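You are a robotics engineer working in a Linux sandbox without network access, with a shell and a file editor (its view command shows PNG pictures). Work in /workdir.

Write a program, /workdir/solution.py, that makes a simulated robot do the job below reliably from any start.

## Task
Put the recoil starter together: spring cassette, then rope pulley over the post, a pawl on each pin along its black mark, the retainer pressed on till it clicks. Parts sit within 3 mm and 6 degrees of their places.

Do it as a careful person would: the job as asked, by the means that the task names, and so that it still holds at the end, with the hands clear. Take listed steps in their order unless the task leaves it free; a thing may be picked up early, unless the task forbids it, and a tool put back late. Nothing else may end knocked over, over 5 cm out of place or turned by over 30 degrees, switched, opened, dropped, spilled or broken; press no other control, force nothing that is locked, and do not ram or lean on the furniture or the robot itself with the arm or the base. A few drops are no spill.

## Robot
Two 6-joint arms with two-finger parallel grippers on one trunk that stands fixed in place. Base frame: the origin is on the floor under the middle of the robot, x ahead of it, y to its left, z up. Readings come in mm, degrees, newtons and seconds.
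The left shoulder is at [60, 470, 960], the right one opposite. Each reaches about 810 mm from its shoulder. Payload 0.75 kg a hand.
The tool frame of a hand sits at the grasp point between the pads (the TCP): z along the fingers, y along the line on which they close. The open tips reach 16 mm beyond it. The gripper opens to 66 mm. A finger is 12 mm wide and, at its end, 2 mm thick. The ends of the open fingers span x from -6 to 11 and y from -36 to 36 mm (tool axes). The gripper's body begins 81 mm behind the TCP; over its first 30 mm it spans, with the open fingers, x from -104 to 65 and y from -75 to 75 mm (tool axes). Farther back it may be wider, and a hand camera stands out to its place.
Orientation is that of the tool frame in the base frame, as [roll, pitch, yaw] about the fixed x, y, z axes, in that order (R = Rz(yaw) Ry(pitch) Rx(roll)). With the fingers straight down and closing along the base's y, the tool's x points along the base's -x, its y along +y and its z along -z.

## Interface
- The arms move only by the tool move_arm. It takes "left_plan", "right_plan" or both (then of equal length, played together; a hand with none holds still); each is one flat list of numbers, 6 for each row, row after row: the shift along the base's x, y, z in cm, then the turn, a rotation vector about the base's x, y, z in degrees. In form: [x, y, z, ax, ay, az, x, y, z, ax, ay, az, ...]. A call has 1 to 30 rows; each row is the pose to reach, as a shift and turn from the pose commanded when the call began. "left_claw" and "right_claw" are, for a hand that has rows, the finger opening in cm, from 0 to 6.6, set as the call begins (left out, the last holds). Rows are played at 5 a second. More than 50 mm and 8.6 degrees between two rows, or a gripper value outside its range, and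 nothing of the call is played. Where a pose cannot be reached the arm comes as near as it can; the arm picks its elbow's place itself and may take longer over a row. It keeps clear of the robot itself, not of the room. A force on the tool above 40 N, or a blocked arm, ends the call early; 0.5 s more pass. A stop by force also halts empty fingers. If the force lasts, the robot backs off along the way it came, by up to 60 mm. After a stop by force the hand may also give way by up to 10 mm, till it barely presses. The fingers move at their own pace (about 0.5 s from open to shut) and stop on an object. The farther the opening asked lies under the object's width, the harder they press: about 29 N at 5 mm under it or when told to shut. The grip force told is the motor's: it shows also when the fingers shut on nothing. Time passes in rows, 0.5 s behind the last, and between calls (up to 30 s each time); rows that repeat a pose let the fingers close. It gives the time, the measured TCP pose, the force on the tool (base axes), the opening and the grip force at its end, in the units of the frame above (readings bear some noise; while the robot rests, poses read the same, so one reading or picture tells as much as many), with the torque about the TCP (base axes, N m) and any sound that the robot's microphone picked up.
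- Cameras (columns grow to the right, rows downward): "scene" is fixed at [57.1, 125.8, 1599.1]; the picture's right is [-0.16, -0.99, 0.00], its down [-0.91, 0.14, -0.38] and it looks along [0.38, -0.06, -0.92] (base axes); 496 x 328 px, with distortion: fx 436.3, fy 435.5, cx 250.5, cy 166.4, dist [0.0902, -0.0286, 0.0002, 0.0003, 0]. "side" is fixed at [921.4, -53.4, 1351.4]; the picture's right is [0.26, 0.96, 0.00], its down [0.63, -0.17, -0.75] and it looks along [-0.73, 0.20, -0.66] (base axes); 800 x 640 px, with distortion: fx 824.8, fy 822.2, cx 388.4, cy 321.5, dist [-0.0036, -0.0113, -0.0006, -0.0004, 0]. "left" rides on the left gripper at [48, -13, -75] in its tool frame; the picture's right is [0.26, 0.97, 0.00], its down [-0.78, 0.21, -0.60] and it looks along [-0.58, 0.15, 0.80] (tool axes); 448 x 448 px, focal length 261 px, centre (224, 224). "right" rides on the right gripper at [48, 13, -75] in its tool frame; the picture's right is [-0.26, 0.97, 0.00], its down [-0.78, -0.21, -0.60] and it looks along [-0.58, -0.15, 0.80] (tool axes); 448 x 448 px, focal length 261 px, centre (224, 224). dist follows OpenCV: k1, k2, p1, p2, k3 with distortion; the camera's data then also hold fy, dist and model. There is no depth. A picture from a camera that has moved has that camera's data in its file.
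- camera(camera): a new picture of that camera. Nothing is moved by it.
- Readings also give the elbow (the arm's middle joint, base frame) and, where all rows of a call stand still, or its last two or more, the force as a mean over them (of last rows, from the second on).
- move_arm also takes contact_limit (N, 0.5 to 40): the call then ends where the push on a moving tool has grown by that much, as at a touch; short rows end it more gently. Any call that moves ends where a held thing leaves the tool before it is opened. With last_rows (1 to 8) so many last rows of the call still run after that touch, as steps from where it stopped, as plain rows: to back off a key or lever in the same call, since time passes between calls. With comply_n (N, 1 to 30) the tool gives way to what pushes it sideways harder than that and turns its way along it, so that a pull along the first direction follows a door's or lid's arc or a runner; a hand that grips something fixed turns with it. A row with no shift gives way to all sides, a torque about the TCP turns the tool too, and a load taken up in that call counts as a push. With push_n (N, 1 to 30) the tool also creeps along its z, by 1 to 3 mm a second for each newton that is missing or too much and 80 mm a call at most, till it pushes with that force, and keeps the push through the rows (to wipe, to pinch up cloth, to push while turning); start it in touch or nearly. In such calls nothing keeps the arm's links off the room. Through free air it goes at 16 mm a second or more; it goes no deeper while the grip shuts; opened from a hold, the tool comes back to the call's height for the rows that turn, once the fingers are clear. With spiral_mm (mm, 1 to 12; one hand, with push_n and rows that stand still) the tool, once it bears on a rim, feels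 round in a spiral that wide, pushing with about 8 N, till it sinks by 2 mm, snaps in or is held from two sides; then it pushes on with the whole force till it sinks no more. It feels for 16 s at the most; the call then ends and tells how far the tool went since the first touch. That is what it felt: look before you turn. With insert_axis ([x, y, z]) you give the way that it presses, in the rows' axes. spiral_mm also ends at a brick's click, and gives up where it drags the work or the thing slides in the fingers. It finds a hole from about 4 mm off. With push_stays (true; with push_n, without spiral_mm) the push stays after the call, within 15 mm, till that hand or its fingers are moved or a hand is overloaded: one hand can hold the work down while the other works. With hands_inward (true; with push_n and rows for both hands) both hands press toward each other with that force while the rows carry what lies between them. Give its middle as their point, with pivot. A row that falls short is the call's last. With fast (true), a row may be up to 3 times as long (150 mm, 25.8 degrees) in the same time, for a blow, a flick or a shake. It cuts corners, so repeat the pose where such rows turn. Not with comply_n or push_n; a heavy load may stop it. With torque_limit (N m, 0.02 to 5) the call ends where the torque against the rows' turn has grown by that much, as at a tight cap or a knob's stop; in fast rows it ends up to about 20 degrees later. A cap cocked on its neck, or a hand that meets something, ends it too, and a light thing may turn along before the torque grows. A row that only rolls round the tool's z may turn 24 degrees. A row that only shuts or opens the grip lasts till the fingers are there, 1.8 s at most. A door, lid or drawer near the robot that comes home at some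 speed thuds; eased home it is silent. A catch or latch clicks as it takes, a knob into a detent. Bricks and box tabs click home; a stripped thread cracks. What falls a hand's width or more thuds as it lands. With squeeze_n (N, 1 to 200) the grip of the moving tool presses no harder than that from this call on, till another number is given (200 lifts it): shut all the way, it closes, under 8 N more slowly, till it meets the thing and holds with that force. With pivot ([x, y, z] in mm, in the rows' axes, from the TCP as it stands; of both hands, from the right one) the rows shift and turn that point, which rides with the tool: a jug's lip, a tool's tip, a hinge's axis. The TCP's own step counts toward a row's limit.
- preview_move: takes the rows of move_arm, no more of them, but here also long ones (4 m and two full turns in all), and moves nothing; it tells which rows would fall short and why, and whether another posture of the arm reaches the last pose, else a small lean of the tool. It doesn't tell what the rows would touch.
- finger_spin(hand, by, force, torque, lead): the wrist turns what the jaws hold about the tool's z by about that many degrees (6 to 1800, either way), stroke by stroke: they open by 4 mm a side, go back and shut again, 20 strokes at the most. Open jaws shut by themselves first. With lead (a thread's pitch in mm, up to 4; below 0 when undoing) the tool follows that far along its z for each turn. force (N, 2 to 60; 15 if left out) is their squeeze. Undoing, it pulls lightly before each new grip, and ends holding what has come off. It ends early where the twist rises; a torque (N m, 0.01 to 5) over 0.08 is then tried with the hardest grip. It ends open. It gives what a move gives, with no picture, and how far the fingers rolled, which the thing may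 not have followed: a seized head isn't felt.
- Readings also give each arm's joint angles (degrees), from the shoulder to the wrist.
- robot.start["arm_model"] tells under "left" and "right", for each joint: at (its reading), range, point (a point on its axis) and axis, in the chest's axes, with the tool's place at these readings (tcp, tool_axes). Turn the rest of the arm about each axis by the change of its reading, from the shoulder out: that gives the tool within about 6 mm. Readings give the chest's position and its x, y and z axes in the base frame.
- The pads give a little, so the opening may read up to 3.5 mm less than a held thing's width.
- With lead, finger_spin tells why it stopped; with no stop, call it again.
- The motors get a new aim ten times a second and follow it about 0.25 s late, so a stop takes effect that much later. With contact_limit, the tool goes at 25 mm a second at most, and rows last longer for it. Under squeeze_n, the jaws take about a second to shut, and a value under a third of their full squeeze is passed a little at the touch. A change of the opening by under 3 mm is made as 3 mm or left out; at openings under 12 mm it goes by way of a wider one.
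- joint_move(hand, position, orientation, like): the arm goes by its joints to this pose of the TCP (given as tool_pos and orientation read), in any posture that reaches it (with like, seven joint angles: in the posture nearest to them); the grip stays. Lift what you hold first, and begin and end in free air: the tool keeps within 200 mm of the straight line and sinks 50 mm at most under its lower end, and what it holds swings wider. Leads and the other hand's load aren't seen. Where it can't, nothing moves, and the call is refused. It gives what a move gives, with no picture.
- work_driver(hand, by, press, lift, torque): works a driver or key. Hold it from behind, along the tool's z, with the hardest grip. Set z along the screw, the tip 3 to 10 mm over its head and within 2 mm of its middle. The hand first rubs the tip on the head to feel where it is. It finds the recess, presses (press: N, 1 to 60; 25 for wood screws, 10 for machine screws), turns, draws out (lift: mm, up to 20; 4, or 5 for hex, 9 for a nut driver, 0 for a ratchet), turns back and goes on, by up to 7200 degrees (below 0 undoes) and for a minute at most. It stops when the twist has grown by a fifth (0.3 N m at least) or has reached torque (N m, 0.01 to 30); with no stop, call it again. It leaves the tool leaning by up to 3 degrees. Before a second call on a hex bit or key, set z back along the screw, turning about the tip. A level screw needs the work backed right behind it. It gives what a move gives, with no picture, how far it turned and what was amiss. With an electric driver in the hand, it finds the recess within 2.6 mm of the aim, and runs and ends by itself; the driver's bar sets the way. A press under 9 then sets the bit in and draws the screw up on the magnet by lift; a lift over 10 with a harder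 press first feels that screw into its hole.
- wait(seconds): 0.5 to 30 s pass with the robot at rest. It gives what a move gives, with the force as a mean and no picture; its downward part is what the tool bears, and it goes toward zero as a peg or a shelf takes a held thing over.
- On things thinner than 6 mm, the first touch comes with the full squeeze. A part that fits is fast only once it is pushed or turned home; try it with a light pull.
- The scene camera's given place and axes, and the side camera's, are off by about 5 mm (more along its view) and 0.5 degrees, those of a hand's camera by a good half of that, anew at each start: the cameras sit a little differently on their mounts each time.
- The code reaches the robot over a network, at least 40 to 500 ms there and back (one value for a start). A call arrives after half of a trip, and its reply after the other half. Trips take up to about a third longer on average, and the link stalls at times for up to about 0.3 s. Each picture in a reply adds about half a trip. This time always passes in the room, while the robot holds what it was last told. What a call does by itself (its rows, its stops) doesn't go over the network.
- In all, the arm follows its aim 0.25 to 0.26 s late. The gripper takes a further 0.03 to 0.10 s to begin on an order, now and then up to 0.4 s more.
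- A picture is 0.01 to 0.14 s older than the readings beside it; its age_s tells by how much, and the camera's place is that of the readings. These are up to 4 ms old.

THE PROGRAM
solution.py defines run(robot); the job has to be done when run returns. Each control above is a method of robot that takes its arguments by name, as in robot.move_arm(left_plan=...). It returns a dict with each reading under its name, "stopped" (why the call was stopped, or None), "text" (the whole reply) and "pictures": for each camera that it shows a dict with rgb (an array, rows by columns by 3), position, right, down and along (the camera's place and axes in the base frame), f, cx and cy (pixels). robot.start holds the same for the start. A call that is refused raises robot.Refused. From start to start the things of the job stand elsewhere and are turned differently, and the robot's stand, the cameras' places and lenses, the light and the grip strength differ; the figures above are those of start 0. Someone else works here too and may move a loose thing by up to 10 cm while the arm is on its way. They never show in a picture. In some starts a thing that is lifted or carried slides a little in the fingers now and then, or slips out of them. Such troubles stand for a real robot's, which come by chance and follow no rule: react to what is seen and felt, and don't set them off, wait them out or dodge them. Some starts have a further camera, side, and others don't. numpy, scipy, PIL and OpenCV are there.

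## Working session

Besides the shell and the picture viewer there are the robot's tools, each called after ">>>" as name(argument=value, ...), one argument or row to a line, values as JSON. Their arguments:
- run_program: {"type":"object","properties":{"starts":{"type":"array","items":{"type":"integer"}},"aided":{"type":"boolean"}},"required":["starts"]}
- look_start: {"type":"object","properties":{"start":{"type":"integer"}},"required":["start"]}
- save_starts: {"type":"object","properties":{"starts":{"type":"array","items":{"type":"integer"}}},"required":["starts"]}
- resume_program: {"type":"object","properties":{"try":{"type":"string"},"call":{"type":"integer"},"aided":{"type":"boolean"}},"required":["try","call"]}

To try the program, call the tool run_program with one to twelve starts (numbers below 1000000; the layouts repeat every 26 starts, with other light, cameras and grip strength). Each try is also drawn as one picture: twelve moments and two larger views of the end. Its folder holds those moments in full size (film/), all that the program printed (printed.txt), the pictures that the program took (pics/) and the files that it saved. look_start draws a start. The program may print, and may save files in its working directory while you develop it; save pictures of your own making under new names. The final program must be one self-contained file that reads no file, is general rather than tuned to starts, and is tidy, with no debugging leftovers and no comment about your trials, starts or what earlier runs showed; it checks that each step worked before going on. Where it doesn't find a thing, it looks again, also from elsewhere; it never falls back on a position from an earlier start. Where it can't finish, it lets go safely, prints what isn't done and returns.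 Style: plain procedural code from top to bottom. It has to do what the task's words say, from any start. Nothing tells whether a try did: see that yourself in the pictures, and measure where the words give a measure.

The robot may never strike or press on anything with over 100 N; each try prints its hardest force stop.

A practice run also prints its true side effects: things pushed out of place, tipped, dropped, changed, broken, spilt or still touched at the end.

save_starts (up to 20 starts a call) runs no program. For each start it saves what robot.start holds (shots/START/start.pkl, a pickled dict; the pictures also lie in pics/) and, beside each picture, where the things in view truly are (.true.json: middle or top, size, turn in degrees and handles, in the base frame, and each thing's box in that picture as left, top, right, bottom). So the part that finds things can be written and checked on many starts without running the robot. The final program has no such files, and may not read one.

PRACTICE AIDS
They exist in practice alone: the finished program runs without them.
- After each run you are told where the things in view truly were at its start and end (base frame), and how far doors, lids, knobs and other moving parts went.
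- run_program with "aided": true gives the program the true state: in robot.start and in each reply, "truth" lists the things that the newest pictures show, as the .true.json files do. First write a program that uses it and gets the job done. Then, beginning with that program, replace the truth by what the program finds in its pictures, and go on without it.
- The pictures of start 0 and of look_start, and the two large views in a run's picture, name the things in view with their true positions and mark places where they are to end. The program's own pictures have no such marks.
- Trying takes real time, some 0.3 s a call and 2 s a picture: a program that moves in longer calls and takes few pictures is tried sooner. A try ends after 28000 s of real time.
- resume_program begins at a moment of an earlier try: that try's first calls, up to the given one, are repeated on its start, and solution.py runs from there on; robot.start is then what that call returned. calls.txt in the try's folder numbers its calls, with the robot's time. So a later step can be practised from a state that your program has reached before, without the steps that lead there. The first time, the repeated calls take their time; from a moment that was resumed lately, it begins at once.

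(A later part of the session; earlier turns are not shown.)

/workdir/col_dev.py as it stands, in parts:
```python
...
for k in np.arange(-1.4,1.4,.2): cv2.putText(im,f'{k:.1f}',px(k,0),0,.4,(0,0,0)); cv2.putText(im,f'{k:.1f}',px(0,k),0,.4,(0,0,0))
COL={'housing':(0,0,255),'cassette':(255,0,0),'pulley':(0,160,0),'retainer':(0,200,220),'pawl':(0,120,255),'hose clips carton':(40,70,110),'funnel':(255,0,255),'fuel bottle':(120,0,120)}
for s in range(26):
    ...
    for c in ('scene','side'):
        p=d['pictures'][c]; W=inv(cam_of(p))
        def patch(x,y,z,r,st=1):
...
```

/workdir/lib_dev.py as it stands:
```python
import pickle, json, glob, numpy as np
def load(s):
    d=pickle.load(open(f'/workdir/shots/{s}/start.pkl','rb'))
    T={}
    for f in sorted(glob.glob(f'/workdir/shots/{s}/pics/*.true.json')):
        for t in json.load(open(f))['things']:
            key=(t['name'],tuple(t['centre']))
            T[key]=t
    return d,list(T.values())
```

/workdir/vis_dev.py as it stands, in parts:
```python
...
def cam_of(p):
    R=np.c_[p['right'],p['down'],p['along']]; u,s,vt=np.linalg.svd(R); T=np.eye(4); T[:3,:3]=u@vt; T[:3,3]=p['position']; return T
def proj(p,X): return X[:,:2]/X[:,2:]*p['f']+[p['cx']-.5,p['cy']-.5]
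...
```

View /workdir/pics/m.png

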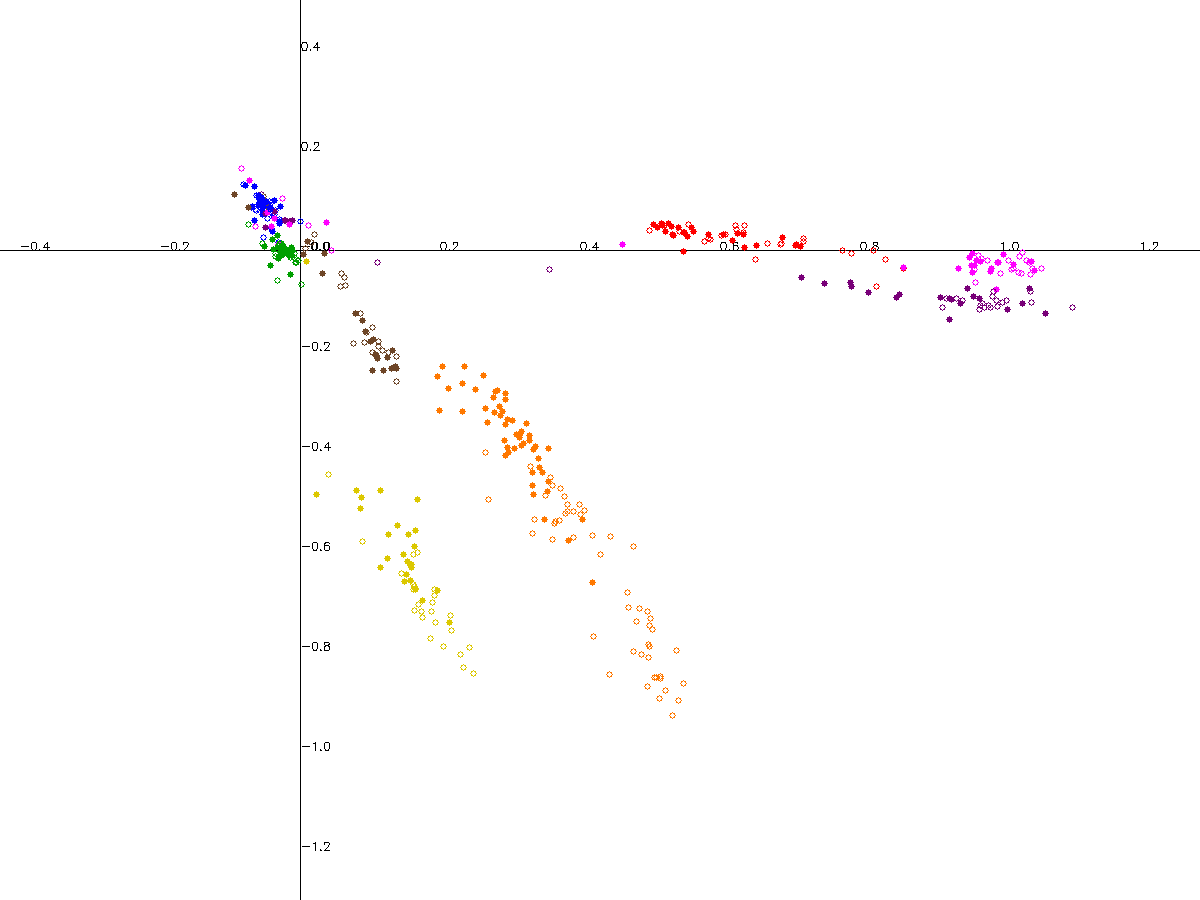

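```bash
mkdir -p /workdir/src && cd /workdir/src && cat > a_geo.py <<'EOF'
"""Assemble a recoil starter: spring cassette, rope pulley, two pawls, retainer.

Poses are 4x4 matrices in the base frame, lengths are in mm, angles in degrees.
A part's frame stands on its underside, on the axis of its hole.
"""
from itertools import product
from types import SimpleNamespace

import cv2
import numpy as np
from numpy.linalg import inv, norm
from scipy.optimize import least_squares
from scipy.spatial.transform import Rotation

# ------------------------------------------------------------------ the robot

SHOULDER = {"left": np.array([60.0, 470, 960]), "right": np.array([60.0, -470, 960])}
UPPER_ARM, FOREARM, HAND = (59.55, 0, 300), 300.0, 199.7
JOINT_LOW = np.array([-165, -95, 27, -70, 18, -165])
JOINT_HIGH = np.array([165, 66, 165, 70, 120, 165])
FRICTION = np.array([0.30, 0.70, 0.35, 0.20, 0.12, 0.18])   # a moving joint trails by this
FINGERTIP = np.array([3.3, 0, 16.3])                        # between the tips, tool frame
WIDE_OPEN = 66.0


class Failure(Exception):
    """A step has not worked."""


# ------------------------------------------------------------------ geometry

def pose(xyz=(0, 0, 0), yaw=0.0, pitch=0.0):
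    """A shift, then a turn about z, then a turn about the new y."""
    a, b = np.radians(yaw), np.radians(pitch)
    ca, sa, cb, sb = np.cos(a), np.sin(a), np.cos(b), np.sin(b)
    return np.array([[ca * cb, -sa, ca * sb, xyz[0]],
                     [sa * cb, ca, sa * sb, xyz[1]],
                     [-sb, 0, cb, xyz[2]],
                     [0, 0, 0, 1]])


def rigid(rotation, position):
    result = np.eye(4)
    result[:3, :3], result[:3, 3] = rotation, position
    return result


def from_vector(vector):
    """The pose of six numbers: a shift and a rotation vector."""
    return rigid(Rotation.from_rotvec(vector[3:], degrees=True).as_matrix(), vector[:3])


def to_vector(frame):
    return np.r_[frame[:3, 3], Rotation.from_matrix(frame[:3, :3]).as_rotvec(degrees=True)]


def carry_points(frame, points):
    return np.asarray(points) @ frame[:3, :3].T + frame[:3, 3]


def raised(frame, height):
    return pose((0, 0, height)) @ frame


def wrap(angle):
    return (angle + 180) % 360 - 180


def bearing(vector):
    return np.degrees(np.arctan2(vector[1], vector[0]))


def heading(angle):
    return np.stack([np.cos(np.radians(angle)), np.sin(np.radians(angle))], -1)


def yaw_of(frame):
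    return bearing(frame[:, 0])


def lean_of(frame):
    return np.degrees(np.arccos(np.clip(frame[2, 2], -1, 1)))


def level(frame):
    return pose(frame[:3, 3], yaw_of(frame))


def apart(first, second):
    """Distance of two frames, seen from above."""
    return norm(first[:2, 3] - second[:2, 3])


def forward(side, q):
    """Tool pose for waist, shoulder, elbow, forearm roll, wrist pitch and wrist roll."""
    return (pose(SHOULDER[side], q[0], q[1]) @ pose(UPPER_ARM, 0, q[2])
            @ pose((0, 0, FOREARM), q[3], q[4]) @ pose((0, 0, HAND), q[5]))


def backward(side, tool):
    """Joint angles for a tool pose; beyond reach the elbow comes out straight."""
    wrist = tool[:3, 3] - HAND * tool[:3, 2] - SHOULDER[side]
    upper, crank = norm(UPPER_ARM), np.arctan2(UPPER_ARM[0], UPPER_ARM[2])
    cosine = (wrist @ wrist - upper ** 2 - FOREARM ** 2) / (2 * upper * FOREARM)
    bend = np.arccos(np.clip(cosine, -1, 1))
    lift = (np.arctan2(norm(wrist[:2]), wrist[2]) - crank
            - np.arctan2(FOREARM * np.sin(bend), upper + FOREARM * np.cos(bend)))
    waist, shoulder, elbow = bearing(wrist), np.degrees(lift), np.degrees(bend + crank)
    rest = pose(yaw=waist, pitch=shoulder + elbow)[:3, :3].T @ tool[:3, :3]
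    return np.array([waist, shoulder, elbow, bearing(rest[:, 2]), lean_of(rest),
                     bearing((-rest[2, 0], rest[2, 1]))])


EOF
cat > b_move.py <<'EOF'
# ------------------------------------------------------------------ moving an arm

def new_arm(robot, side):
    """An arm's state. offsets: true minus read joint angles; sag: commanded minus read."""
    arm = SimpleNamespace(robot=robot, side=side, offsets=np.zeros(6), sag=np.zeros(6),
                          mount=None, views=[], table=BENCH_HEIGHT, parked=False, grasp=None)
    take_reading(arm, robot.start)
    arm.command = forward(side, arm.joints)
    return arm


def take_reading(arm, reply):
    turn = Rotation.from_euler("xyz", reply[arm.side + "_orientation"], degrees=True)
    arm.joints = backward(arm.side, rigid(turn.as_matrix(), reply[arm.side + "_tool_pos"]))
    arm.opening = reply[arm.side + "_gripper_width"]
    arm.reply = reply


def tool_of(arm):
    """Where the tool truly is."""
    return forward(arm.side, arm.joints + arm.offsets)


def joints_for(arm, tool):
    """What the joints read when the tool truly has this pose."""
    return backward(arm.side, tool) - arm.offsets


def send(arm, commands, **options):
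    """Play commanded poses, in calls of at most 30 rows."""
    for first in range(0, len(commands), 30):
        rows, batch = [], commands[first:first + 30]
        for command in batch:
            turn = Rotation.from_matrix(command[:3, :3] @ arm.command[:3, :3].T)
            rows += [*(command[:3, 3] - arm.command[:3, 3]) / 10, *turn.as_rotvec(degrees=True)]
        reply = arm.robot.move_arm(**{arm.side + "_plan": [float(v) for v in rows]}, **options)
        take_reading(arm, reply)
        arm.command = batch[-1]
        if reply["stopped"]:
            arm.command = forward(arm.side, arm.joints + arm.sag)
            raise Failure(f"the {arm.side} arm was stopped: {reply['stopped']}")


def follow(arm, path, free=True):
    """Run through joint angles, leading each joint by its friction and its sag."""
    start = last = arm.joints
    way, commands = np.zeros(6), [arm.command]
    for q in path:
        moving = np.abs(q - last) > 0.04
        way, last = np.where(moving, np.sign(q - last), way), np.where(moving, q, last)
        command = forward(arm.side, q + arm.sag + way * FRICTION)
        change = to_vector(inv(commands[-1]) @ command)
        rows = int(max(norm(change[:3]) / 45, norm(change[3:]) / 8)) + 1
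        commands += [commands[-1] @ from_vector(change * (k + 1) / rows) for k in range(rows)]
    send(arm, commands[1:])
    if free:
        trail = backward(arm.side, arm.command) - arm.joints
        arm.sag = np.where(way != 0, trail - way * FRICTION, arm.sag)


def line(side, start, goal, step=30.0):
    """Tool poses from start to goal. The wrist goes straight and the hand turns the way
    that its roll joint allows; the steps are short at both ends."""
    ends = []
    for tool in (start, goal):
        wrist = tool[:3, 3] - HAND * tool[:3, 2]
        angles = Rotation.from_matrix(tool[:3, :3] * [-1, 1, -1]).as_euler("ZYX", degrees=True)
        waist = bearing(wrist - SHOULDER[side])
        ends.append(np.r_[wrist[:2], tool[2, 3], waist + wrap(angles[0] - waist), angles[1:]])
    change = ends[1] - ends[0]
    count = int(1.5 * max(norm(change[:3]), 5 * norm(change[3:])) / step) + 2
    shares = (1 - np.cos(np.pi * np.arange(1, count + 1) / count)) / 2
    states = ends[0] + np.outer(shares, change)
    turns = Rotation.from_euler("ZYX", states[:, 3:], degrees=True).as_matrix() * [-1, 1, -1]
    return [rigid(turn, (*(state[:2] + HAND * turn[:2, 2]), state[2]))
            for state, turn in zip(states, turns)]


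def move(arm, *goals, step=30.0, free=True):
    """Go through true tool poses in straight lines."""
    stops = [tool_of(arm), *goals]
    tools = [tool for a, b in zip(stops, stops[1:]) for tool in line(arm.side, a, b, step)]
    follow(arm, [joints_for(arm, tool) for tool in tools], free)


def set_opening(arm, opening, **options):
    send(arm, [arm.command] * 3, **{arm.side + "_claw": float(opening) / 10}, **options)


def miss(arm, q, goal, point):
    """By how much a point of the tool and the tool's turn miss the goal at these joints."""
    tool = forward(arm.side, q + arm.offsets)
    turn = Rotation.from_matrix(goal[:3, :3] @ tool[:3, :3].T).as_rotvec(degrees=True)
    return np.r_[carry_points(goal, point) - carry_points(tool, point), turn]


def settle(arm, goal, point=FINGERTIP, across=1.0, upright=1.5, rounds=12):
    """Bring a point of the tool to its goal, within the given errors across and upright.
    Joints move in jerks, so each round uses only those that are worth moving."""
    scale = np.array([across, across, upright, 1.2, 1.2, 1.5])
    for _ in range(rounds):
        error = miss(arm, arm.joints, goal, point) / scale
        if norm(error[:2]) < 1 and np.abs(error[2:]).max() < 1:
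            return True
        effect = np.array([error - miss(arm, arm.joints + unit, goal, point) / scale
                           for unit in np.eye(6)]).T
        options = []
        for used in map(np.array, product((False, True), repeat=6)):
            if used.any():
                change = np.zeros(6)
                change[used] = np.linalg.lstsq(effect[:, used], error, rcond=None)[0]
                scatter = effect * used * [0.1, 0.1, 0.1, 0.05, 0.05, 0.05]
                options.append((norm(error - effect @ change) ** 2 + norm(scatter) ** 2, change))
        follow(arm, [arm.joints + min(options, key=lambda option: option[0])[1]])
    return False


EOF
cat > c_see.py <<'EOF'
# ------------------------------------------------------------------ the parts

BENCH_HEIGHT = 702.0        # first guess; each arm measures it
PIN_RADIUS, MARK_ANGLE = 17.0, 101.9
PAWL_HEAD, PAWL_TIP, PAWL_LENGTH = 6.15, 2.6, 19.0
PINS = [pose(yaw=turn) @ pose((PIN_RADIUS, 0, 23), MARK_ANGLE) for turn in (0, 180)]

# upright cylinders that make up each thing: x, y, radius, bottom, top
BODY = {
    "housing": [(0, 0, 66, 0, 23), (0, 72, 34, 0, 28), (0, 0, 7, 0, 55)],
    "post": [(0, 0, 7, 37, 46), (0, 0, 4.5, 46, 55)],
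    "cassette": [(0, 0, 27.5, 0, 10)],
    "pulley": [(0, 0, 39, 0, 13.3), (0, 0, 26.6, 13, 23), (17, 0, 2.5, 23, 32), (-17, 0, 2.5, 23, 32)],
    "pawl": [(0, 0, 6.2, 0, 9), (7, 0, 5, 0, 9), (13, 0, 3.9, 0, 9), (19, 0, 2.7, 0, 9)],
    "retainer": [(0, 0, 21, 0, 3), (0, 0, 11, 3, 14)],
}

# An edge is a row of: point, tangent, outward direction, colour channel, sign of the
# channel's step outward (0: either), and the side of the thing on which it shows.
LIGHT, RED, WARM = 0, 1, 2
ANY, NEAR, FAR = 0, 1, -1


def outline(points, outward, z, channel, sign, side=ANY):
    ones = np.ones(len(points))
    return np.c_[points, z * ones, -outward[:, 1], outward[:, 0], 0 * ones, outward, 0 * ones,
                 np.outer(ones, (channel, sign, side))]


def ring(radius, count):
    outward = heading((np.arange(count) + 0.5) * 360 / count)
    return radius * outward, outward


def teardrop(head, tip, length, frame=np.eye(4)):
    flank = np.degrees(np.arccos((head - tip) / length))
    shares = (np.arange(12) + 0.5) / 12
    angles = np.r_[flank + shares * (360 - 2 * flank), flank * np.linspace(-0.85, 0.85, 7),
                   [flank] * 12, [-flank] * 12]
    along = np.r_[np.zeros(12), np.ones(7), shares, shares][:, None]
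    points = along * (length, 0) + (head + (tip - head) * along) * heading(angles)
    return points @ frame[:2, :2].T + frame[:2, 3], heading(angles) @ frame[:2, :2].T


def vents():
    along = np.array([39.4, 42.7, 46, 39.4, 42.7, 46, 36.1, 49.35])
    outward = np.array([(0, 1)] * 3 + [(0, -1)] * 3 + [(-1, 0), (1, 0)])
    points = np.c_[along, 1.53 * outward[:, 1]]
    turns = [pose(yaw=angle)[:2, :2].T for angle in range(0, 360, 15)]
    return np.vstack([points @ t for t in turns]), np.vstack([outward @ t for t in turns])


def flanks(radius, heights, eye, channel):
    """The outlines of a dark upright cylinder as seen from the eye."""
    spread = np.degrees(np.arccos(min(1, radius / norm(eye[:2]))))
    return np.array([(*radius * out, z, 0, 0, 1, *out, 0, channel, 1, ANY)
                     for out in heading(bearing(eye) + np.array([spread, -spread])) for z in heights])


EDGES = {
    "housing": np.vstack([
        outline(*ring(55.7, 72), 22, RED, -1, FAR), outline(*ring(55.7, 72), 22, LIGHT, 0, NEAR),
        outline(*ring(52.1, 72), 22, LIGHT, 1, FAR), outline(*ring(52.1, 72), 22, LIGHT, 0, NEAR),
        outline(*vents(), 4, RED, 1), outline(*ring(3.3, 12), 55, LIGHT, 0)]),
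    "cassette": np.vstack([
        outline(*ring(27.4, 72), 10.2, LIGHT, 0, FAR), outline(*ring(27.5, 72), 0, LIGHT, 0, NEAR),
        outline(*ring(7.6, 32), 10.2, LIGHT, 1)]),
    "pulley": np.vstack([
        outline(*ring(38.9, 60), 13.3, LIGHT, 0), outline(*ring(26.6, 48), 23, LIGHT, -1),
        outline(*ring(7.6, 20), 23, LIGHT, 1),
        *[outline(*teardrop(6.6, 3.0, 18.9, pin), 23, LIGHT, 1) for pin in PINS]]),
    "pawl": np.vstack([
        outline(*teardrop(PAWL_HEAD, PAWL_TIP, PAWL_LENGTH), 9.1, WARM, -1, FAR),
        outline(*teardrop(PAWL_HEAD, PAWL_TIP, PAWL_LENGTH), 9.1, LIGHT, -1, NEAR),
        outline(*teardrop(PAWL_HEAD, PAWL_TIP, PAWL_LENGTH), 0, WARM, -1, NEAR),
        outline(*ring(2.92, 16), 9.1, LIGHT, 1)]),
    "retainer": np.vstack([
        outline(*ring(20.9, 56), 2.9, WARM, -1, FAR), outline(*ring(20.9, 56), 2.9, LIGHT, -1, NEAR),
        outline(*ring(20.9, 56), 0, WARM, -1, NEAR), outline(*ring(10.95, 32), 14, LIGHT, 0),
        outline(*ring(10.95, 32), 2.9, LIGHT, 1, NEAR), outline(*ring(4.95, 20), 14, LIGHT, 1)]),
}

# edges of the left hand's open fingers in the tool frame: from, to, outward, samples
FINGER_LINES = [
    ((10.09, -33.4, 14.47), (20.04, -40, -20.22), (1, 0, 0), 14),
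    ((6.32, -32.83, 16.3), (0.38, -32.76, 16.3), (0, 1, 0), 6),
    ((-1.67, -33, 13.72), (-6.17, -33, -40.1), (-1, 0, 0), 14),
    ((8.67, 35.3, 16.49), (17.72, 40, -16.47), (1, 0, 0), 14),
    ((6.08, 32.66, 16.3), (0.32, 32.65, 16.3), (0, -1, 0), 6),
    ((-2.4, 33, 11.77), (-11.28, 33, -30.85), (-1, 0, 0), 14)]
EDGES["left"] = np.array([(*point, *np.subtract(b, a) / norm(np.subtract(b, a)), *out, LIGHT, 1, ANY)
                          for a, b, out, count in FINGER_LINES for point in np.linspace(a, b, count)])
EDGES["right"] = EDGES["left"] * [1, -1, 1, 1, -1, 1, 1, -1, 1, 1, 1, 1]
FINGER = np.array([(-2, 0, 16.6), (8.5, 0, 16.6), (-2, 2.5, 16.6), (8.5, 2.5, 16.6),
                   (-13, 0, -42), (22, 0, -25), (22, 9, -20), (24, 28, -42), (-13, 28, -42)])


def visible_edges(kind, eye):
    """The edges of a thing that it does not hide itself from an eye in its own frame."""
    edges = EDGES[kind]
    if kind == "housing":
        edges = np.vstack([edges, flanks(7, np.linspace(7, 42, 12), eye, RED)])
    elif kind == "retainer":
        edges = np.vstack([edges, flanks(10.95, np.linspace(5, 12, 5), eye, LIGHT)])
    flat, z, sight = edges[:, :2], edges[:, 2:3], eye - edges[:, :3]
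    facing = (sight * edges[:, 6:9]).sum(1) / norm(sight, axis=1)
    shown = np.choose(edges[:, 11].astype(int) + 1, [facing < -0.03, True, facing > 0.15])
    slope = sight[:, :2] / sight[:, 2:]
    if kind == "housing":
        shown &= (z[:, 0] > 21) | (norm(flat + slope * (22 - z), axis=1) < 51)
    for x, y, radius, bottom, top in {"housing": BODY["housing"][2:], "pulley": BODY["pulley"][1:],
                                      "retainer": BODY["retainer"][1:]}.get(kind, []):
        offset = flat - (x, y)
        rise = -(offset * slope).sum(1, keepdims=True) / ((slope ** 2).sum(1, keepdims=True) + 1e-9)
        rise = np.clip(rise, np.maximum(bottom - z, 0), np.maximum(top - z, 0))
        shown &= ~((z[:, 0] < top - 1) & (norm(offset, axis=1) > radius + 0.7)
                   & (norm(offset + slope * rise, axis=1) < radius + 0.7))
    return edges[shown]


# ------------------------------------------------------------------ measuring in pictures

def prepare(raw):
    """A picture with its camera's pose, its colour channels and a mask of hidden pixels."""
    u, _, vt = np.linalg.svd(np.c_[raw["right"], raw["down"], raw["along"]])
    red, green, blue = cv2.split((raw["rgb"].astype(np.float32) / 255) ** 2.2)
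    return SimpleNamespace(
        rgb=raw["rgb"], camera=rigid(u @ vt, raw["position"]), hidden=np.zeros(red.shape, np.uint8),
        focal=np.array([raw["f"], raw.get("fy", raw["f"])]), dist=raw.get("dist", (0, 0)),
        centre=np.array([raw["cx"], raw["cy"]]) - 0.5,
        channels=[(red + green + blue) / 3, red - (green + blue) / 2, red - blue])


def project(picture, frame, points):
    """The pixels of points that are given in a frame."""
    seen = carry_points(inv(picture.camera) @ frame, points)
    flat = seen[..., :2] / np.maximum(seen[..., 2:], 1)
    square = np.minimum((flat ** 2).sum(-1, keepdims=True), 2)
    return flat * (1 + picture.dist[0] * square + picture.dist[1] * square ** 2) * picture.focal + picture.centre


def hide_hull(mask, pixels):
    hull = cv2.convexHull(np.round(pixels).astype(np.int32))
    cv2.fillConvexPoly(mask, hull, 1)
    cv2.polylines(mask, [hull], True, 1, 5)


def behind(picture, *things):
    """A copy of the picture in which what these things cover counts as hidden."""
    copy = SimpleNamespace(**{**vars(picture), "hidden": picture.hidden.copy()})
    for kind, frame in things:
        for x, y, radius, bottom, top in BODY[kind]:
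            points = [(*point, z) for point in ring(radius, 24)[0] + (x, y) for z in (bottom, top)]
            hide_hull(copy.hidden, project(picture, frame, points))
    return copy


def hand_picture(arm):
    """A new picture of an arm's camera, with the fingers hidden."""
    picture = prepare(arm.robot.camera(camera=arm.side)["pictures"][arm.side])
    tool = tool_of(arm)
    picture.camera = tool @ arm.mount
    for way in (1, -1):
        finger = (FINGER + (0, arm.opening / 2, 0)) * (1, way, 1)
        hide_hull(picture.hidden, project(picture, tool, finger))
    return picture


def edges_in_view(picture, kind, frame):
    """A thing's edges that can be seen, with their pixels and outward normals in the picture."""
    edges = visible_edges(kind, (inv(frame) @ picture.camera)[:3, 3])
    pixels, ahead, outside = (project(picture, frame, edges[:, :3] + step)
                              for step in (0, 0.01 * edges[:, 3:6], 0.01 * edges[:, 6:9]))
    normals = (ahead - pixels)[:, ::-1] * (-1, 1)
    normals /= norm(normals, axis=1, keepdims=True) + 1e-12
    normals[(normals * (outside - pixels)).sum(1) < 0] *= -1
    keep = ((pixels > 4) & (pixels < np.array(picture.hidden.shape[::-1]) - 5)).all(1)
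    columns, rows = np.round(pixels[keep]).astype(int).T
    keep[keep] = picture.hidden[rows, columns] == 0
    return edges[keep], pixels[keep], normals[keep]


def seek_edges(picture, edges, pixels, normals, reach):
    """For each edge, how far along its normal the picture shows it, and how clearly."""
    steps, index = np.arange(-reach - 1, reach + 1.01, 0.5), np.arange(len(edges))
    samples = 0
    for aside in (-0.7, 0, 0.7):
        grid = (pixels + aside * normals[:, ::-1] * (-1, 1))[:, None] + normals[:, None] * steps[:, None]
        samples += np.stack([cv2.remap(channel, grid.astype(np.float32), None, cv2.INTER_CUBIC)
                             for channel in picture.channels]) / 3
    profile = samples[edges[:, 9].astype(int), index]
    slope = (profile[:, 2:] - profile[:, :-2]) / (samples[LIGHT].mean(1, keepdims=True) + 0.01)
    slope = np.where(edges[:, 10:11] == 0, np.abs(slope), slope * edges[:, 10:11])
    middle = slope[:, 1:-1]
    merit = ((middle >= slope[:, 2:]) & (middle > slope[:, :-2])) * np.sqrt(np.maximum(middle, 0))
    best = (merit * np.exp(-0.5 * (steps[2:-2] / reach) ** 2)).argmax(1)
    before, peak, after = (slope[index, best + k] for k in range(3))
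    found = merit.max(1) > 0
    offsets = steps[best + 2] + 0.25 * (before - after) / np.minimum(before - 2 * peak + after, -1e-9)
    return np.where(found, offsets, 0), np.where(found, peak, 0)


def fit(picture, kind, guess, doubt, reaches=(5, 3, 2, 2, 1.5, 1.5)):
    """Draw a thing's pose onto its edges in the picture. doubt tells how far each of the six
    numbers of the guess may be off. Gives the pose and the share of edges that agree."""
    frame = guess
    for reach in reaches:
        edges, pixels, normals = edges_in_view(picture, kind, frame)
        if len(edges) < 20:
            return guess, 0.0
        offsets, strength = seek_edges(picture, edges, pixels, normals, reach)
        shift = np.stack([((project(picture, frame, edges[:, :3] + 0.01 * axis) - pixels) * normals).sum(1)
                          for axis in np.eye(3)], 1) / 0.01
        effect = np.c_[shift, np.radians(np.cross(edges[:, :3], shift))]
        pull, strayed = (0.4 * reach / np.array(doubt)) ** 2, to_vector(inv(guess) @ frame)
        trust, change = np.clip(strength / 0.15, 0, 1) * (strength > 0.03), np.zeros(6)
        for power in (1, 1, 1, 2, 2, 2):
            weights = trust / (1 + ((offsets - effect @ change) / (reach / 4)) ** 2) ** power
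            change = np.linalg.solve(effect.T * weights @ effect + np.diag(pull),
                                     effect.T * weights @ offsets - pull * strayed)
        frame = frame @ from_vector(change)
    return frame, np.mean((np.abs(offsets - effect @ change) < 0.7) & (trust > 0))


def search(picture, kind, guess, span, yaws=(0,)):
    """Slide and turn a thing in its plane; gives the pose at which its edges match best."""
    light = cv2.GaussianBlur(picture.channels[LIGHT], (0, 0), 4) + 0.01
    slopes = np.stack([np.dstack(np.gradient(cv2.GaussianBlur(channel, (0, 0), 1.6))[::-1])
                       for channel in picture.channels]) / light[..., None]
    slopes *= (picture.hidden == 0)[..., None] / np.sqrt((slopes ** 2).sum(-1, keepdims=True) + 0.0016)
    steps = np.linspace(-span, span, 2 * int(span / 1.2) + 1)
    shifts = np.array([(x, y, 0) for x in steps for y in steps])
    best, found = -np.inf, guess
    for yaw in yaws:
        frame = guess @ pose(yaw=yaw)
        edges, _, normals = edges_in_view(picture, kind, frame)
        if len(edges):
            pixels = np.round(project(picture, frame, edges[:, :3] + shifts[:, None])).astype(int)
            pixels = pixels.clip(0, np.array(light.shape[::-1]) - 1)
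            match = (slopes[edges[:, 9].astype(int), pixels[..., 1], pixels[..., 0]] * normals).sum(-1)
            scores = np.where(edges[:, 10] == 0, np.abs(match) / 2, match * edges[:, 10]).sum(1) / (len(edges) + 20)
            if scores.max() > best:
                best, found = scores.max(), frame @ pose(shifts[scores.argmax()])
    return found


def find_mount(arm):
    """The camera's true place on the hand, from the edges of the open fingers."""
    picture = prepare(arm.robot.camera(camera=arm.side)["pictures"][arm.side])
    tool = forward(arm.side, arm.joints)
    fits = [fit(picture, arm.side, tool @ pose((x, y, 0)), (4, 4, 4, 0.3, 0.3, 0.3), (10, 6, 4, 2, 1.5))
            for x in (0, -6, 6) for y in (0, -5, 5)]
    fingers, quality = max(fits, key=lambda found: found[1])
    return inv(fingers if quality > 0.7 else tool) @ picture.camera, quality


EOF
```

```text
(no output)
```

```bash
cd /workdir/src && cat > e_plan.py <<'EOF'
# ------------------------------------------------------------------ keeping clear

BEAM_FRONT, BEAM_TOP = 192.0, 836.0     # the robot's own crossbeam


def box_points(*spans):
    axes = [np.linspace(low, high, int((high - low) / 18) + 2) for low, high in spans]
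    points = np.array(list(product(*axes)))
    return points[((points == points.min(0)) | (points == points.max(0))).sum(1) > 1]


HAND_POINTS = np.vstack([
    box_points((-32, 27), (-78, 78), (-115, -72)), box_points((-105, -55), (-25, 25), (-140, -86)),
    box_points((36, 64), (-24, 24), (-100, -72)),
    [(*point, z) for point in ring(45, 12)[0] for z in range(-120, -240, -25)]])
FINGER_POINTS = np.vstack([np.linspace(FINGER[a], FINGER[b], 5) for a, b in ((2, 8), (3, 7), (0, 4), (1, 5))]
                          + [box_points((-30, 27), (0, 28), (-70, -48))])


def cylinders(things):
    """What the things take up, as rows of x, y, radius and top."""
    return np.array([(*carry_points(thing.pose, (x, y, 0))[:2], radius, thing.pose[2, 3] + top)
                     for thing in things for x, y, radius, _, top in BODY[thing.kind]]).reshape(-1, 4)


def hand_points(opening, load=None):
    """Points on the hand, in the tool frame; load is a held thing's kind and pose there."""
    finger = FINGER_POINTS + (0, opening / 2, 0)
    points = [HAND_POINTS, finger, finger * (1, -1, 1)]
    if load:
        for x, y, radius, bottom, _ in BODY[load[0]]:
            points.append(carry_points(load[1], np.c_[ring(radius, 12)[0] + (x, y), [bottom] * 12]))
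    return np.vstack(points)


def clearance(world, tool, points, solids):
    """The least gap between the hand and the solids, the clutter and the robot's beam."""
    points = carry_points(tool, points)
    gap = np.maximum(points[:, 0] - BEAM_FRONT, np.abs(points[:, 2] - BEAM_TOP + 30) - 30).min()
    solids = np.vstack([solids, world.clutter])
    solids = solids[norm(solids[:, :2] - tool[:2, 3], axis=1) < solids[:, 2] + 220]
    if len(solids):
        beside = np.hypot(points[:, :1] - solids[:, 0], points[:, 1:2] - solids[:, 1]) - solids[:, 2]
        gap = min(gap, np.maximum(beside, points[:, 2:] - solids[:, 3]).min())
    return gap


def strain(arm, tool):
    """How awkward a pose is for the arm; infinite where it cannot be taken."""
    q = joints_for(arm, tool)
    if (q < JOINT_LOW).any() or (q > JOINT_HIGH).any():
        return np.inf
    tilt = 180 - lean_of(tool)
    return (tilt / 20) ** 2 + (q[5] / 120) ** 2 + (q[3] / 40) ** 2 + max(0, 1 - (q[2] - 27) / 15)


def cost(world, arm, tool, points, solids):
    """Strain, plus a price for coming near anything."""
    price = strain(arm, tool)
    if price < np.inf:
        gap = clearance(world, tool, points, solids)
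        price += 4 * max(0, 1 - gap / 25) ** 2 if gap > 3 else np.inf
    return price


def travel(world, arm, goal, but=()):
    """Go to a pose by a way that keeps the hand and its load clear of all but some things."""
    start = tool_of(arm)
    points = hand_points(arm.opening, arm.grasp and (arm.grasp.thing.kind, arm.grasp.pose))
    held = arm.grasp and arm.grasp.thing
    solids = cylinders([t for t in world.things if t is not held and not any(t is b for b in but)])
    margin = min(14, *(clearance(world, tool, points, solids) - 2 for tool in (start, goal)))
    chance, best = np.random.default_rng(0), (-np.inf, None)
    for attempt in range(200):
        height = max(start[2, 3], goal[2, 3]) + (15 * attempt if attempt < 8 else chance.uniform(0, 200))
        stops = [raised(tool, height - tool[2, 3]) for tool in (start, goal)]
        if attempt >= 8:
            shift = pose((*chance.normal(0, 70, 2), 0))
            stops = [stops[0], *[shift @ stop for stop in stops if chance.random() < 0.7], stops[1]]
        stops = [stop for stop in stops if min(norm(stop - start), norm(stop - goal)) > 1] + [goal]
        tools = [tool for a, b in zip([start] + stops, stops) for tool in line(arm.side, a, b)]
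        if min(joints_for(arm, tool)[2] for tool in tools) < min(20, arm.joints[2] - 1):
            continue
        best = max(best, (min(clearance(world, tool, points, solids) for tool in tools), stops),
                   key=lambda way: way[0])
        if best[0] >= margin:
            break
    if best[0] < min(margin, 2):
        raise Failure(f"no free way for the {arm.side} arm")
    arm.parked = False
    move(arm, *best[1])


def park(world, arm):
    if not arm.parked:
        out = np.sign(SHOULDER[arm.side][1])
        travel(world, arm, pose((380, out * 580, 1080), 0, 180))
        arm.parked = True


def use(world, arm):
    """Get the other arm out of the way, and this one calibrated."""
    for other in world.arms:
        if other is not arm:
            park(world, other)
    if not arm.views:
        calibrate(world, arm)


# ------------------------------------------------------------------ looking closely

ON_BENCH = (10, 10, 1.5, 0.7, 0.7, 10)
YAWS = {"housing": range(-6, 9, 3), "pulley": range(-90, 90, 9), "pawl": range(-180, 180, 12)}


def viewpoint(world, arm, spot, yaw=None, back=65, height=95):
    """An easy pose from which the arm's camera sees a spot, near the given one."""
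    outward = bearing(spot - SHOULDER[arm.side][:2])
    yaw = outward if yaw is None else yaw
    points, solids, options = hand_points(WIDE_OPEN), cylinders(world.things), []
    for turn, tilt, farther in product(range(-150, 180, 30), range(-30, 40, 10), (0, 40, 80, 130, 190)):
        place = spot - (back + farther) * heading(yaw + turn)
        tool = pose((*place, arm.table + height + 0.45 * farther), yaw + turn, 180 - tilt)
        x, y, depth = carry_points(inv(tool @ arm.mount), (*spot, arm.table))
        price = strain(arm, tool) / 3 + (turn / 45) ** 2 + farther / 40 + 12 * (y / depth - 0.1) ** 2
        if price < np.inf and -0.5 < y / depth < 0.6:
            options.append((price, tool))
    for _, tool in sorted(options, key=lambda option: option[0]):
        if clearance(world, tool, points, solids) > 16:
            return tool
    raise Failure(f"the {arm.side} camera cannot get a view of {np.round(spot)}")


def refit(picture, kind, guess, span, doubt=ON_BENCH, yaws=None):
    """Search for a thing near a guess, then fit it."""
    return fit(picture, kind, search(picture, kind, guess, span, yaws or YAWS.get(kind, (0,))), doubt)


def solve_arm(arm):
    """Fit the joint offsets, the camera's mount and the housing's pose to the arm's views."""
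    spread = np.array([0.2, 0.4, 0.4, 3, 3, 3, 0.5, 0.5, 0.7, 0.3, 0.3, 0.3])
    first = level(forward(arm.side, arm.views[0][0]) @ arm.first_mount @ arm.views[0][1])

    def errors(x):
        mount, housing, result = arm.first_mount @ from_vector(x[6:12]), first @ pose(x[12:15], x[15]), []
        for q, seen in arm.views:
            error = to_vector(inv(housing) @ forward(arm.side, q + x[:6]) @ mount @ seen)
            error[5] = (error[5] + 7.5) % 15 - 7.5
            result += [*error / (0.3, 0.3, 0.4, 0.15, 0.15, 0.15) * 190 / norm(seen[:3, 3])]
        return np.r_[result, x[:12] / spread]

    solution = least_squares(errors, np.zeros(16))
    arm.offsets, arm.mount = solution.x[:6], arm.first_mount @ from_vector(solution.x[6:12])
    housing = first @ pose(solution.x[12:15], solution.x[15])
    arm.table = housing[2, 3]
    return housing, np.abs(solution.fun[:-12]).max()


def calibrate(world, arm):
    """Learn the arm's joint offsets from views of the housing from several sides."""
    housing = world.housing
    for turn, back, height in [(0, 85, 125), (65, 60, 95), (-65, 60, 95), (0, 45, 90)] * 3:
        spot = housing.pose[:2, 3]
        travel(world, arm, viewpoint(world, arm, spot, bearing(spot - SHOULDER[arm.side][:2]) + turn, back, height))
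        picture = hand_picture(arm)
        seen = sight_housing(world, arm, picture)
        if seen is None:
            continue
        arm.views.append((arm.joints, inv(picture.camera) @ seen))
        found, worst = solve_arm(arm)
        if worst > 4:
            arm.views = arm.views[-1:]
            found, worst = solve_arm(arm)
        housing.pose = found
        note('view', len(arm.views), arm.offsets, found[:3, 3], yaw_of(found), 'worst', worst)
        if len(arm.views) == 4:
            return
    arm.views = []
    raise Failure(f"the {arm.side} camera has not seen the housing well enough")


EOF
cat > x_exp1.py <<'EOF'
import pickle,time
np.set_printoptions(precision=2,suppress=True,linewidth=200)
LOG=[]
def note(*a): print(*[np.round(x,2) if isinstance(x,(float,np.floating,np.ndarray)) else x for x in a])
NM={'starter housing':'housing','spring cassette':'cassette','rope pulley':'pulley','starter pawl':'pawl','retainer':'retainer'}
def truepose(t):
    n=NM[t['name']]; c=np.array(t['centre'],float); c[2]=t['foot_top_z'][0]; T=pose(c,t['yaw'])
    if n=='housing': T=T@pose([0,-10.5,0])
    if n=='pawl': T=T@pose([0,-7.5,0],90)
    return n,T
def truth(robot):
    L=robot.camera(camera='scene')['truth']+robot.camera(camera='side')['truth']
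    return list({(t['name'],tuple(t['centre'])):t for t in L}.values())
def sight_housing(world,arm,picture):
    c=[truepose(t)[1] for t in truth(arm.robot) if t['name']=='starter housing']
    g=c[0] if c and apart(c[0],world.housing.pose)>25 else world.housing.pose
    fits=[refit(picture,'housing',raised(g,dz),20,(20,20,20,4,4,10)) for dz in ((0,) if arm.views else (0,-8,8))]
    T,q=max(fits,key=lambda f:f[1]); note('housing q',q)
    return T if q>.7 else None
GRIP={'cassette':(0,1.0,55.0,66),'pulley':(0,14.3,53.2,66),'pawl':(7.7,1.0,27.75,46),'retainer':(0,3.9,21.9,42)}
def grip_pose(kind,spin,tilt):
    x,z=GRIP[kind][:2]
    return pose((x,0,z+5*abs(np.sin(np.radians(tilt)))),spin,180-tilt)@pose(-FINGERTIP)
def snap(name,arm,**fits):
    p=hand_picture(arm); LOG.append((name,arm.side,SimpleNamespace(**{k:v for k,v in vars(p).items() if k!='channels'}),tool_of(arm),arm.opening)); return p
def say(tag,arm,goal,point):
    r=arm.reply; h=arm.side; a=arm.joints[0]; m=miss(arm,arm.joints,goal,point); R=pose(yaw=-a)[:3,:3]
    note(f'{tag:10s}','t',r['time'],'err(rad,lat,z)',-R@m[:3],'rot',-R@m[3:],'F',R@r[h+'_force'],'lead',backward(h,arm.command)-arm.joints-arm.sag,'w',arm.opening)
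def run(robot):
  try: run2(robot)
  finally: pickle.dump(LOG,open('log.pkl','wb'))
def run2(robot):
    world=SimpleNamespace(arms=[new_arm(robot,s) for s in SHOULDER],things=[],clutter=np.zeros((0,4)))
    for arm in world.arms:
        arm.mount,q=find_mount(arm); arm.first_mount=arm.mount; note('mount',q,arm.mount[:3,3])
    world.clutter=np.array([(*t['centre'][:2],{'fuel bottle':38,'funnel':48,'hose clips carton':72}[t['name']],t['foot_top_z'][1]) for t in robot.start['truth'] if t['name'] in('fuel bottle','funnel','hose clips carton')])
    for arm in world.arms: park(world,arm)
    T=truth(robot)
    world.things=[SimpleNamespace(kind=n,pose=P) for n,P in [truepose(t) for t in T if t['name'] in NM]]
    world.housing=[t for t in world.things if t.kind=='housing'][0]
    arm=min(world.arms,key=lambda a:norm(SHOULDER[a.side][:2]-world.housing.pose[:2,3]))
    use(world,arm)
    H=world.housing; pins=[0,1]; placed=[]
    for kind in ('cassette','pulley','pawl','pawl','retainer'):
        cand=[t for t in world.things if t.kind==kind and not any(t is p for p in placed)]
        th=min(cand,key=lambda t:norm(SHOULDER[arm.side][:2]-t.pose[:2,3]))
        tr=[truepose(t)[1] for t in truth(robot) if NM.get(t['name'])==kind]; th.pose=min(tr,key=lambda P:apart(P,th.pose)); th.pose[2,3]=arm.table
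        travel(world,arm,viewpoint(world,arm,th.pose[:2,3],None,45,85))
        p=snap('see_'+kind,arm); P,q=refit(p,kind,th.pose,20,yaws=range(-12,13,6) if kind in('pawl','pulley') else None); note('seen',kind,q,to_vector(inv(th.pose)@P)); th.pose=level(P); th.pose[2,3]=arm.table
        if kind=='pawl': seats=[(k,pul.pose@PINS[k]) for k in pins]
        else: seats=[(0,H.pose@pose((0,0,{'cassette':4,'pulley':14,'retainer':46}[kind]),y)) for y in range(0,360,20)]
        pts=hand_points(GRIP[kind][3]); sol=cylinders([t for t in world.things if t is not th]); sol2=cylinders([t for t in world.things if t is not th and t is not H and not any(t is p for p in placed)]); opts=[]
        for spin in ((90,-90) if kind=='pawl' else range(0,360,20)):
            for tilt in range(-20,40,5):
                G=grip_pose(kind,spin,tilt); c=cost(world,arm,th.pose@G,pts,sol)
                if c<np.inf:
                    for k,S in seats: opts.append((c+strain(arm,S@G),k,S,G,spin,tilt))
        opts=[o for o in opts if o[0]<np.inf]
        if not opts: note('no plan',kind); continue
        c,k,S,G,spin,tilt=min(opts,key=lambda o:o[0]); note('plan',kind,c,spin,tilt)
        set_opening(arm,GRIP[kind][3])
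        goal=th.pose@G
        travel(world,arm,raised(goal,55)); p=snap('over_'+kind,arm); P,q=refit(p,kind,th.pose,6,yaws=(0,)); note('seen',kind,q,to_vector(inv(th.pose)@P))
        if q>.6: th.pose=level(P); th.pose[2,3]=arm.table
        goal=th.pose@G
        move(arm,raised(goal,16),step=12); say('above',arm,goal,FINGERTIP); settle(arm,raised(goal,16),across=1.2,upright=3); say('settled',arm,goal,FINGERTIP)
        move(arm,goal,step=6); say('down',arm,goal,FINGERTIP); settle(arm,goal,across=1.5,upright=1.2,rounds=4); say('settled',arm,goal,FINGERTIP)
        held=inv(tool_of(arm))@th.pose
        set_opening(arm,0); set_opening(arm,0); say('shut',arm,goal,FINGERTIP); note(arm.reply[arm.side+'_gripper_force'])
        move(arm,raised(tool_of(arm),15),step=10); say('lift',arm,goal,FINGERTIP)
        p=snap('held_'+kind,arm); P,q=refit(p,kind,tool_of(arm)@held,5,(3,3,2,3,3,6),yaws=(0,)); note('held',q,to_vector(inv(tool_of(arm)@held)@P))
        held=inv(tool_of(arm))@P; arm.grasp=SimpleNamespace(thing=th,pose=held)
        entry={'cassette':51,'pulley':41,'pawl':9,'retainer':9}[kind]
        goal=S@inv(held); hover=max(entry+12,arm.table+70-S[2,3])
        look=pose((*(-35*heading(yaw_of(goal)+180)),hover+10))@goal
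        travel(world,arm,look)
        def measure(tag):
            nonlocal held,S,goal
            p=snap(tag+'_'+kind,arm); P,q=fit(p,kind,tool_of(arm)@held,(2,2,1,2,2,4)); note(' held',q,to_vector(inv(tool_of(arm)@held)@P))
            if q>.5: held=inv(tool_of(arm))@P
            tg=pul if kind=='pawl' else H
            occ=[(kind,P)]+([('post',H.pose)]+[(t.kind,t.pose) for t in placed if t.kind=='pawl'] if kind=='pawl' else [(t.kind,t.pose) for t in placed])
            P,q=refit(behind(p,*occ),tg.kind,tg.pose,8,(8,8,1,.5,.5,5),yaws=(-6,-3,0,3,6) if kind=='pawl' else (0,)); note(' target',q,to_vector(inv(tg.pose)@P))
            if q>.5: S=level(P)@inv(tg.pose)@S; tg.pose=level(P)
            goal=S@inv(held)
        measure('look')
        move(arm,raised(goal,hover),raised(goal,entry+8),step=12); pt=held[:3,3]; say('hover',arm,goal,pt); measure('hover'); pt=held[:3,3]
        for z in (entry+5,entry+2.5):
            move(arm,raised(goal,z),step=3); say('down',arm,goal,pt)
            for i in range(8):
                if settle(arm,raised(goal,z),pt,across=.4,upright=1.3,rounds=1): break
                say(' fine',arm,goal,pt)
        measure('entry'); pt=held[:3,3]; say('entry',arm,goal,pt)
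        for z in list(np.arange(entry,-6.1,-3 if entry<10 else -6)):
            follow(arm,[joints_for(arm,raised(goal,z+1.5)),joints_for(arm,raised(goal,z))],free=z>entry-1); say(f'z {z}',arm,goal,pt)
        snap('in_'+kind,arm)
        if kind=='retainer':
            send(arm,[arm.command]*20,push_n=20,insert_axis=[0,0,-1]); say('push',arm,goal,pt); print(arm.reply['text']); snap('pushed',arm)
            arm.command=forward(arm.side,arm.joints+arm.sag); send(arm,[arm.command]*2)
        set_opening(arm,min(66,GRIP[kind][2]+14)); say('open',arm,goal,pt); arm.grasp=None
        move(arm,raised(tool_of(arm),hover),step=12)
        th.pose=S; placed.append(th)
        if kind=='pulley': pul=th
        if kind=='pawl': pins.remove(k)
        move(arm,look); p=snap('after_'+kind,arm); P,q=refit(behind(p,('post',H.pose)),kind,S,5,(5,5,3,3,3,8),yaws=(-8,-4,0,4,8) if kind in('pawl','pulley') else None); note('after',q,to_vector(inv(S)@P))
        if kind=='pulley' and q>.6: th.pose=level(P)
        for t in truth(robot):
            if NM.get(t['name']) in(kind,'housing'): print('   truth',t['name'],t['centre'],t['yaw'],t['tilt'],t['foot_top_z'])
EOF
cat a_geo.py b_move.py c_see.py e_plan.py x_exp1.py > ../solution.py && cd .. && python3 -c "
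import solution as s, numpy as np, time
from lib_dev import load
d,T=load(8)
class R:
    start=d
    def camera(self,camera): return d
a=s.new_arm(R(),'left'); print(a.joints,d['left_joint angles'])
t=time.time(); print(s.find_mount(a),time.time()-t)
print(len(s.hand_points(66)))
for T in s.line('left',s.tool_of(a),s.pose((400,100,800),-40,170)): print(s.to_vector(T).round(1))
"
```

```text
[-41.08   9.76  86.32  -0.12  85.28 -40.96] [41.1, 9.7, 0.0, 86.3, 0.1, 85.3, 40.9]
(array([[  0.26,  -0.78,  -0.58,  51.6 ],
       [  0.97,   0.21,   0.15, -14.04],
       [  0.  ,  -0.59,   0.8 , -75.9 ],
       [  0.  ,   0.  ,   0.  ,   1.  ]]), np.float64(0.7794117647058824)) 0.05594158172607422
276
[ 364.3  203.6 1011.1   -1.1 -179.1   -1.2]
[ 366.3  200.1 1001.9   -3.7 -179.5   -1.2]
[369.4 194.3 987.3   8.  179.5   1.1]
[373.5 186.3 967.9  13.6 178.1   0.8]
[378.2 176.2 945.1  20.  176.3   0.4]
[383.1 164.4 920.   27.  174.1  -0.2]
[387.7 151.7 894.2  34.  171.6  -1. ]
[391.8 138.6 869.1  40.7 168.9  -1.9]
[395.  126.3 846.3  46.7 166.2  -2.9]
[397.4 115.5 826.9  51.6 163.8  -3.7]
[398.9 107.1 812.3  55.3 161.9  -4.5]
[399.7 101.8 803.1  57.6 160.7  -4.9]
[400.  100.  800.   58.3 160.2  -5.1]
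```

>>> run_program(
  starts=[9],
  aided=true,
)

```text
start 9: the program ran to its end; ended at 265 s after 226 calls; force stops 0; side effects: none; picture: runs/008_start9/film.png
truly, at the start (base frame, mm): starter housing middle [485.0, 149.0, 729.0], turned -47.0 degrees; spring cassette middle [454.0, 307.0, 707.0], turned -83.0 degrees; rope pulley middle [351.0, 224.0, 718.0], turned -19.0 degrees; starter pawl middle [370.0, 95.0, 706.0], turned -168.0 degrees; starter pawl middle [563.0, -19.0, 706.0], turned -112.0 degrees; retainer middle [336.0, 358.0, 709.0], turned 96.0 degrees; fuel bottle cap middle [495.0, 424.0, 886.0], turned -45.0 degrees; fuel bottle middle [495.0, 424.0, 797.0], turned -45.0 degrees; funnel middle [608.0, 339.0, 752.0], turned -45.0 degrees
truly, at the end (base frame, mm): starter housing middle [491.0, 145.0, 729.0], turned -47.0 degrees; rope pulley middle [484.0, 138.0, 732.0], turned -28.0 degrees; starter pawl middle [467.0, 139.0, 743.0], turned 164.0 degrees; starter pawl middle [563.0, -19.0, 706.0], turned -112.0 degrees; retainer middle [483.0, 138.0, 756.0], turned 66.0 degrees; hose clips carton middle [686.0, 184.0, 737.0], turned -31.0 degrees; funnel middle [608.0, 339.0, 752.0], turned -45.0 degrees; fuel bottle middle [495.0, 424.0, 797.0], turned -45.0 degrees; fuel bottle cap middle [495.0, 424.0, 886.0], turned -45.0 degrees; parts scale tare button middle [664.0, 530.0, 721.0], slid to -0.0 (shut 0.0, open 2.0)
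truly, parts that move: parts scale tare button slides from 0 (shut) to 2 (open) mm: -0 at the start, -0 to -0 on the way, -0 at the end
0.02  0.7   0.52 -0.2   0.12  0.18] w 20.4
 held 0.75 [0.16 0.98 1.31 0.16 0.59 0.  ]
 target 0.89 [ 0.19 -0.33 -0.17  0.1  -0.17 -0.03]
entry      t 246.7 err(rad,lat,z) [ 0.82  0.51 15.26] rot [-0.57  0.94  0.04] F [-12.43   0.79   1.6 ] lead [ 0.02  0.7   0.52 -0.2   0.12  0.18] w 20.4
z 9.0      t 248.2 err(rad,lat,z) [ 4.36 -1.34  8.85] rot [-0.07 -0.84 -0.38] F [3.43 0.22 1.7 ] lead [-0.3   0.7   0.35  0.2  -0.12 -0.18] w 20.4
z 6.0      t 249.2 err(rad,lat,z) [0.04 1.32 8.23] rot [0.05 0.17 0.29] F [ 1.79 -1.26  0.2 ] lead [ 0.18  0.77  0.68  0.16 -0.69 -0.  ] w 20.4
z 3.0      t 250.3 err(rad,lat,z) [0.35 0.65 7.93] rot [0.03 0.07 0.19] F [0.19 0.41 1.6 ] lead [-0.36  1.06  0.68 -0.23 -0.88  0.32] w 20.4
z 0.0      t 251.3 err(rad,lat,z) [ 0.4  -0.05  4.93] rot [0.04 0.07 0.1 ] F [-1.2   0.05  2.1 ] lead [-0.28  1.05  0.69 -0.04 -0.88  0.31] w 20.4
z -3.0     t 252.3 err(rad,lat,z) [ 0.52 -0.2   3.64] rot [0.04 0.07 0.11] F [-0.51 -0.16  5.1 ] lead [ 0.04  1.2   0.75 -0.04 -1.09  0.33] w 20.4
z -6.0     t 253.3 err(rad,lat,z) [ 0.54 -0.05  2.94] rot [0.04 0.07 0.11] F [-4.85  0.58  8.  ] lead [ 0.02  1.44  0.76 -0.04 -1.34  0.31] w 20.4
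push       t 258.2 err(rad,lat,z) [ 4.55  0.22 -1.25] rot [ 0.14 -0.85  0.05] F [-12.04  -0.24  19.2 ] lead [ 0.03  0.92  0.93 -0.15 -0.07  0.33] w 20.4
time: 258.2
left_tool_pos: [485.2, 137.2, 772.4]
left_orientation: [177.4, -1.2, 133.3]
left_force: [-9.5, 7.4, 19.2]
left_mean force: [-8.93, 6.97, 19.0]
left_ft_torque: [0.12, 0.21, 0.1]
left_gripper_width: 20.4
left_gripper_force: 33.5
left_joint angles: [39.1, 51.4, 0.0, 63.9, -3.0, 65.5, -6.5]
left_elbow: [271.0, 299.2, 1100.1]
right_tool_pos: [383.3, -580.3, 1082.0]
right_orientation: [178.0, -0.7, 179.9]
right_force: [0.4, 0.1, -0.2]
right_mean force: [-0.1, -0.06, -0.07]
right_ft_torque: [-0.02, 0.0, 0.0]
right_gripper_width: 66.0
right_gripper_force: 0.2
right_joint angles: [-19.8, -2.4, 0.0, 88.7, 1.6, 95.1, -19.5]
right_elbow: [104.1, -486.1, 1262.0]
left joints allow a turn about the tool's z of: [160.0, -180.0]
chest position: [-0.5, -0.0, 960.1]
chest axes: [[1.0, 0.0, 0.0004], [0.0, 1.0, 0.0], [-0.0004, 0.0, 1.0]]
heard: snap
open       t 261.5 err(rad,lat,z) [ 3.99  0.17 -1.15] rot [ 0.06 -0.64  0.04] F [-6.42 -0.18  1.1 ] lead [-0.02 -0.04  0.1   0.09 -0.27 -0.07] w 36.4
after 0.38 [-6.86 -2.33 -0.96 -1.22 -1.67 -0.01]
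   truth starter housing [491.0, 145.0, 729.0] -47.0 0 [702.0, 757.0]
   truth retainer [483.0, 138.0, 756.0] 66.0 0 [749.0, 763.0]
```

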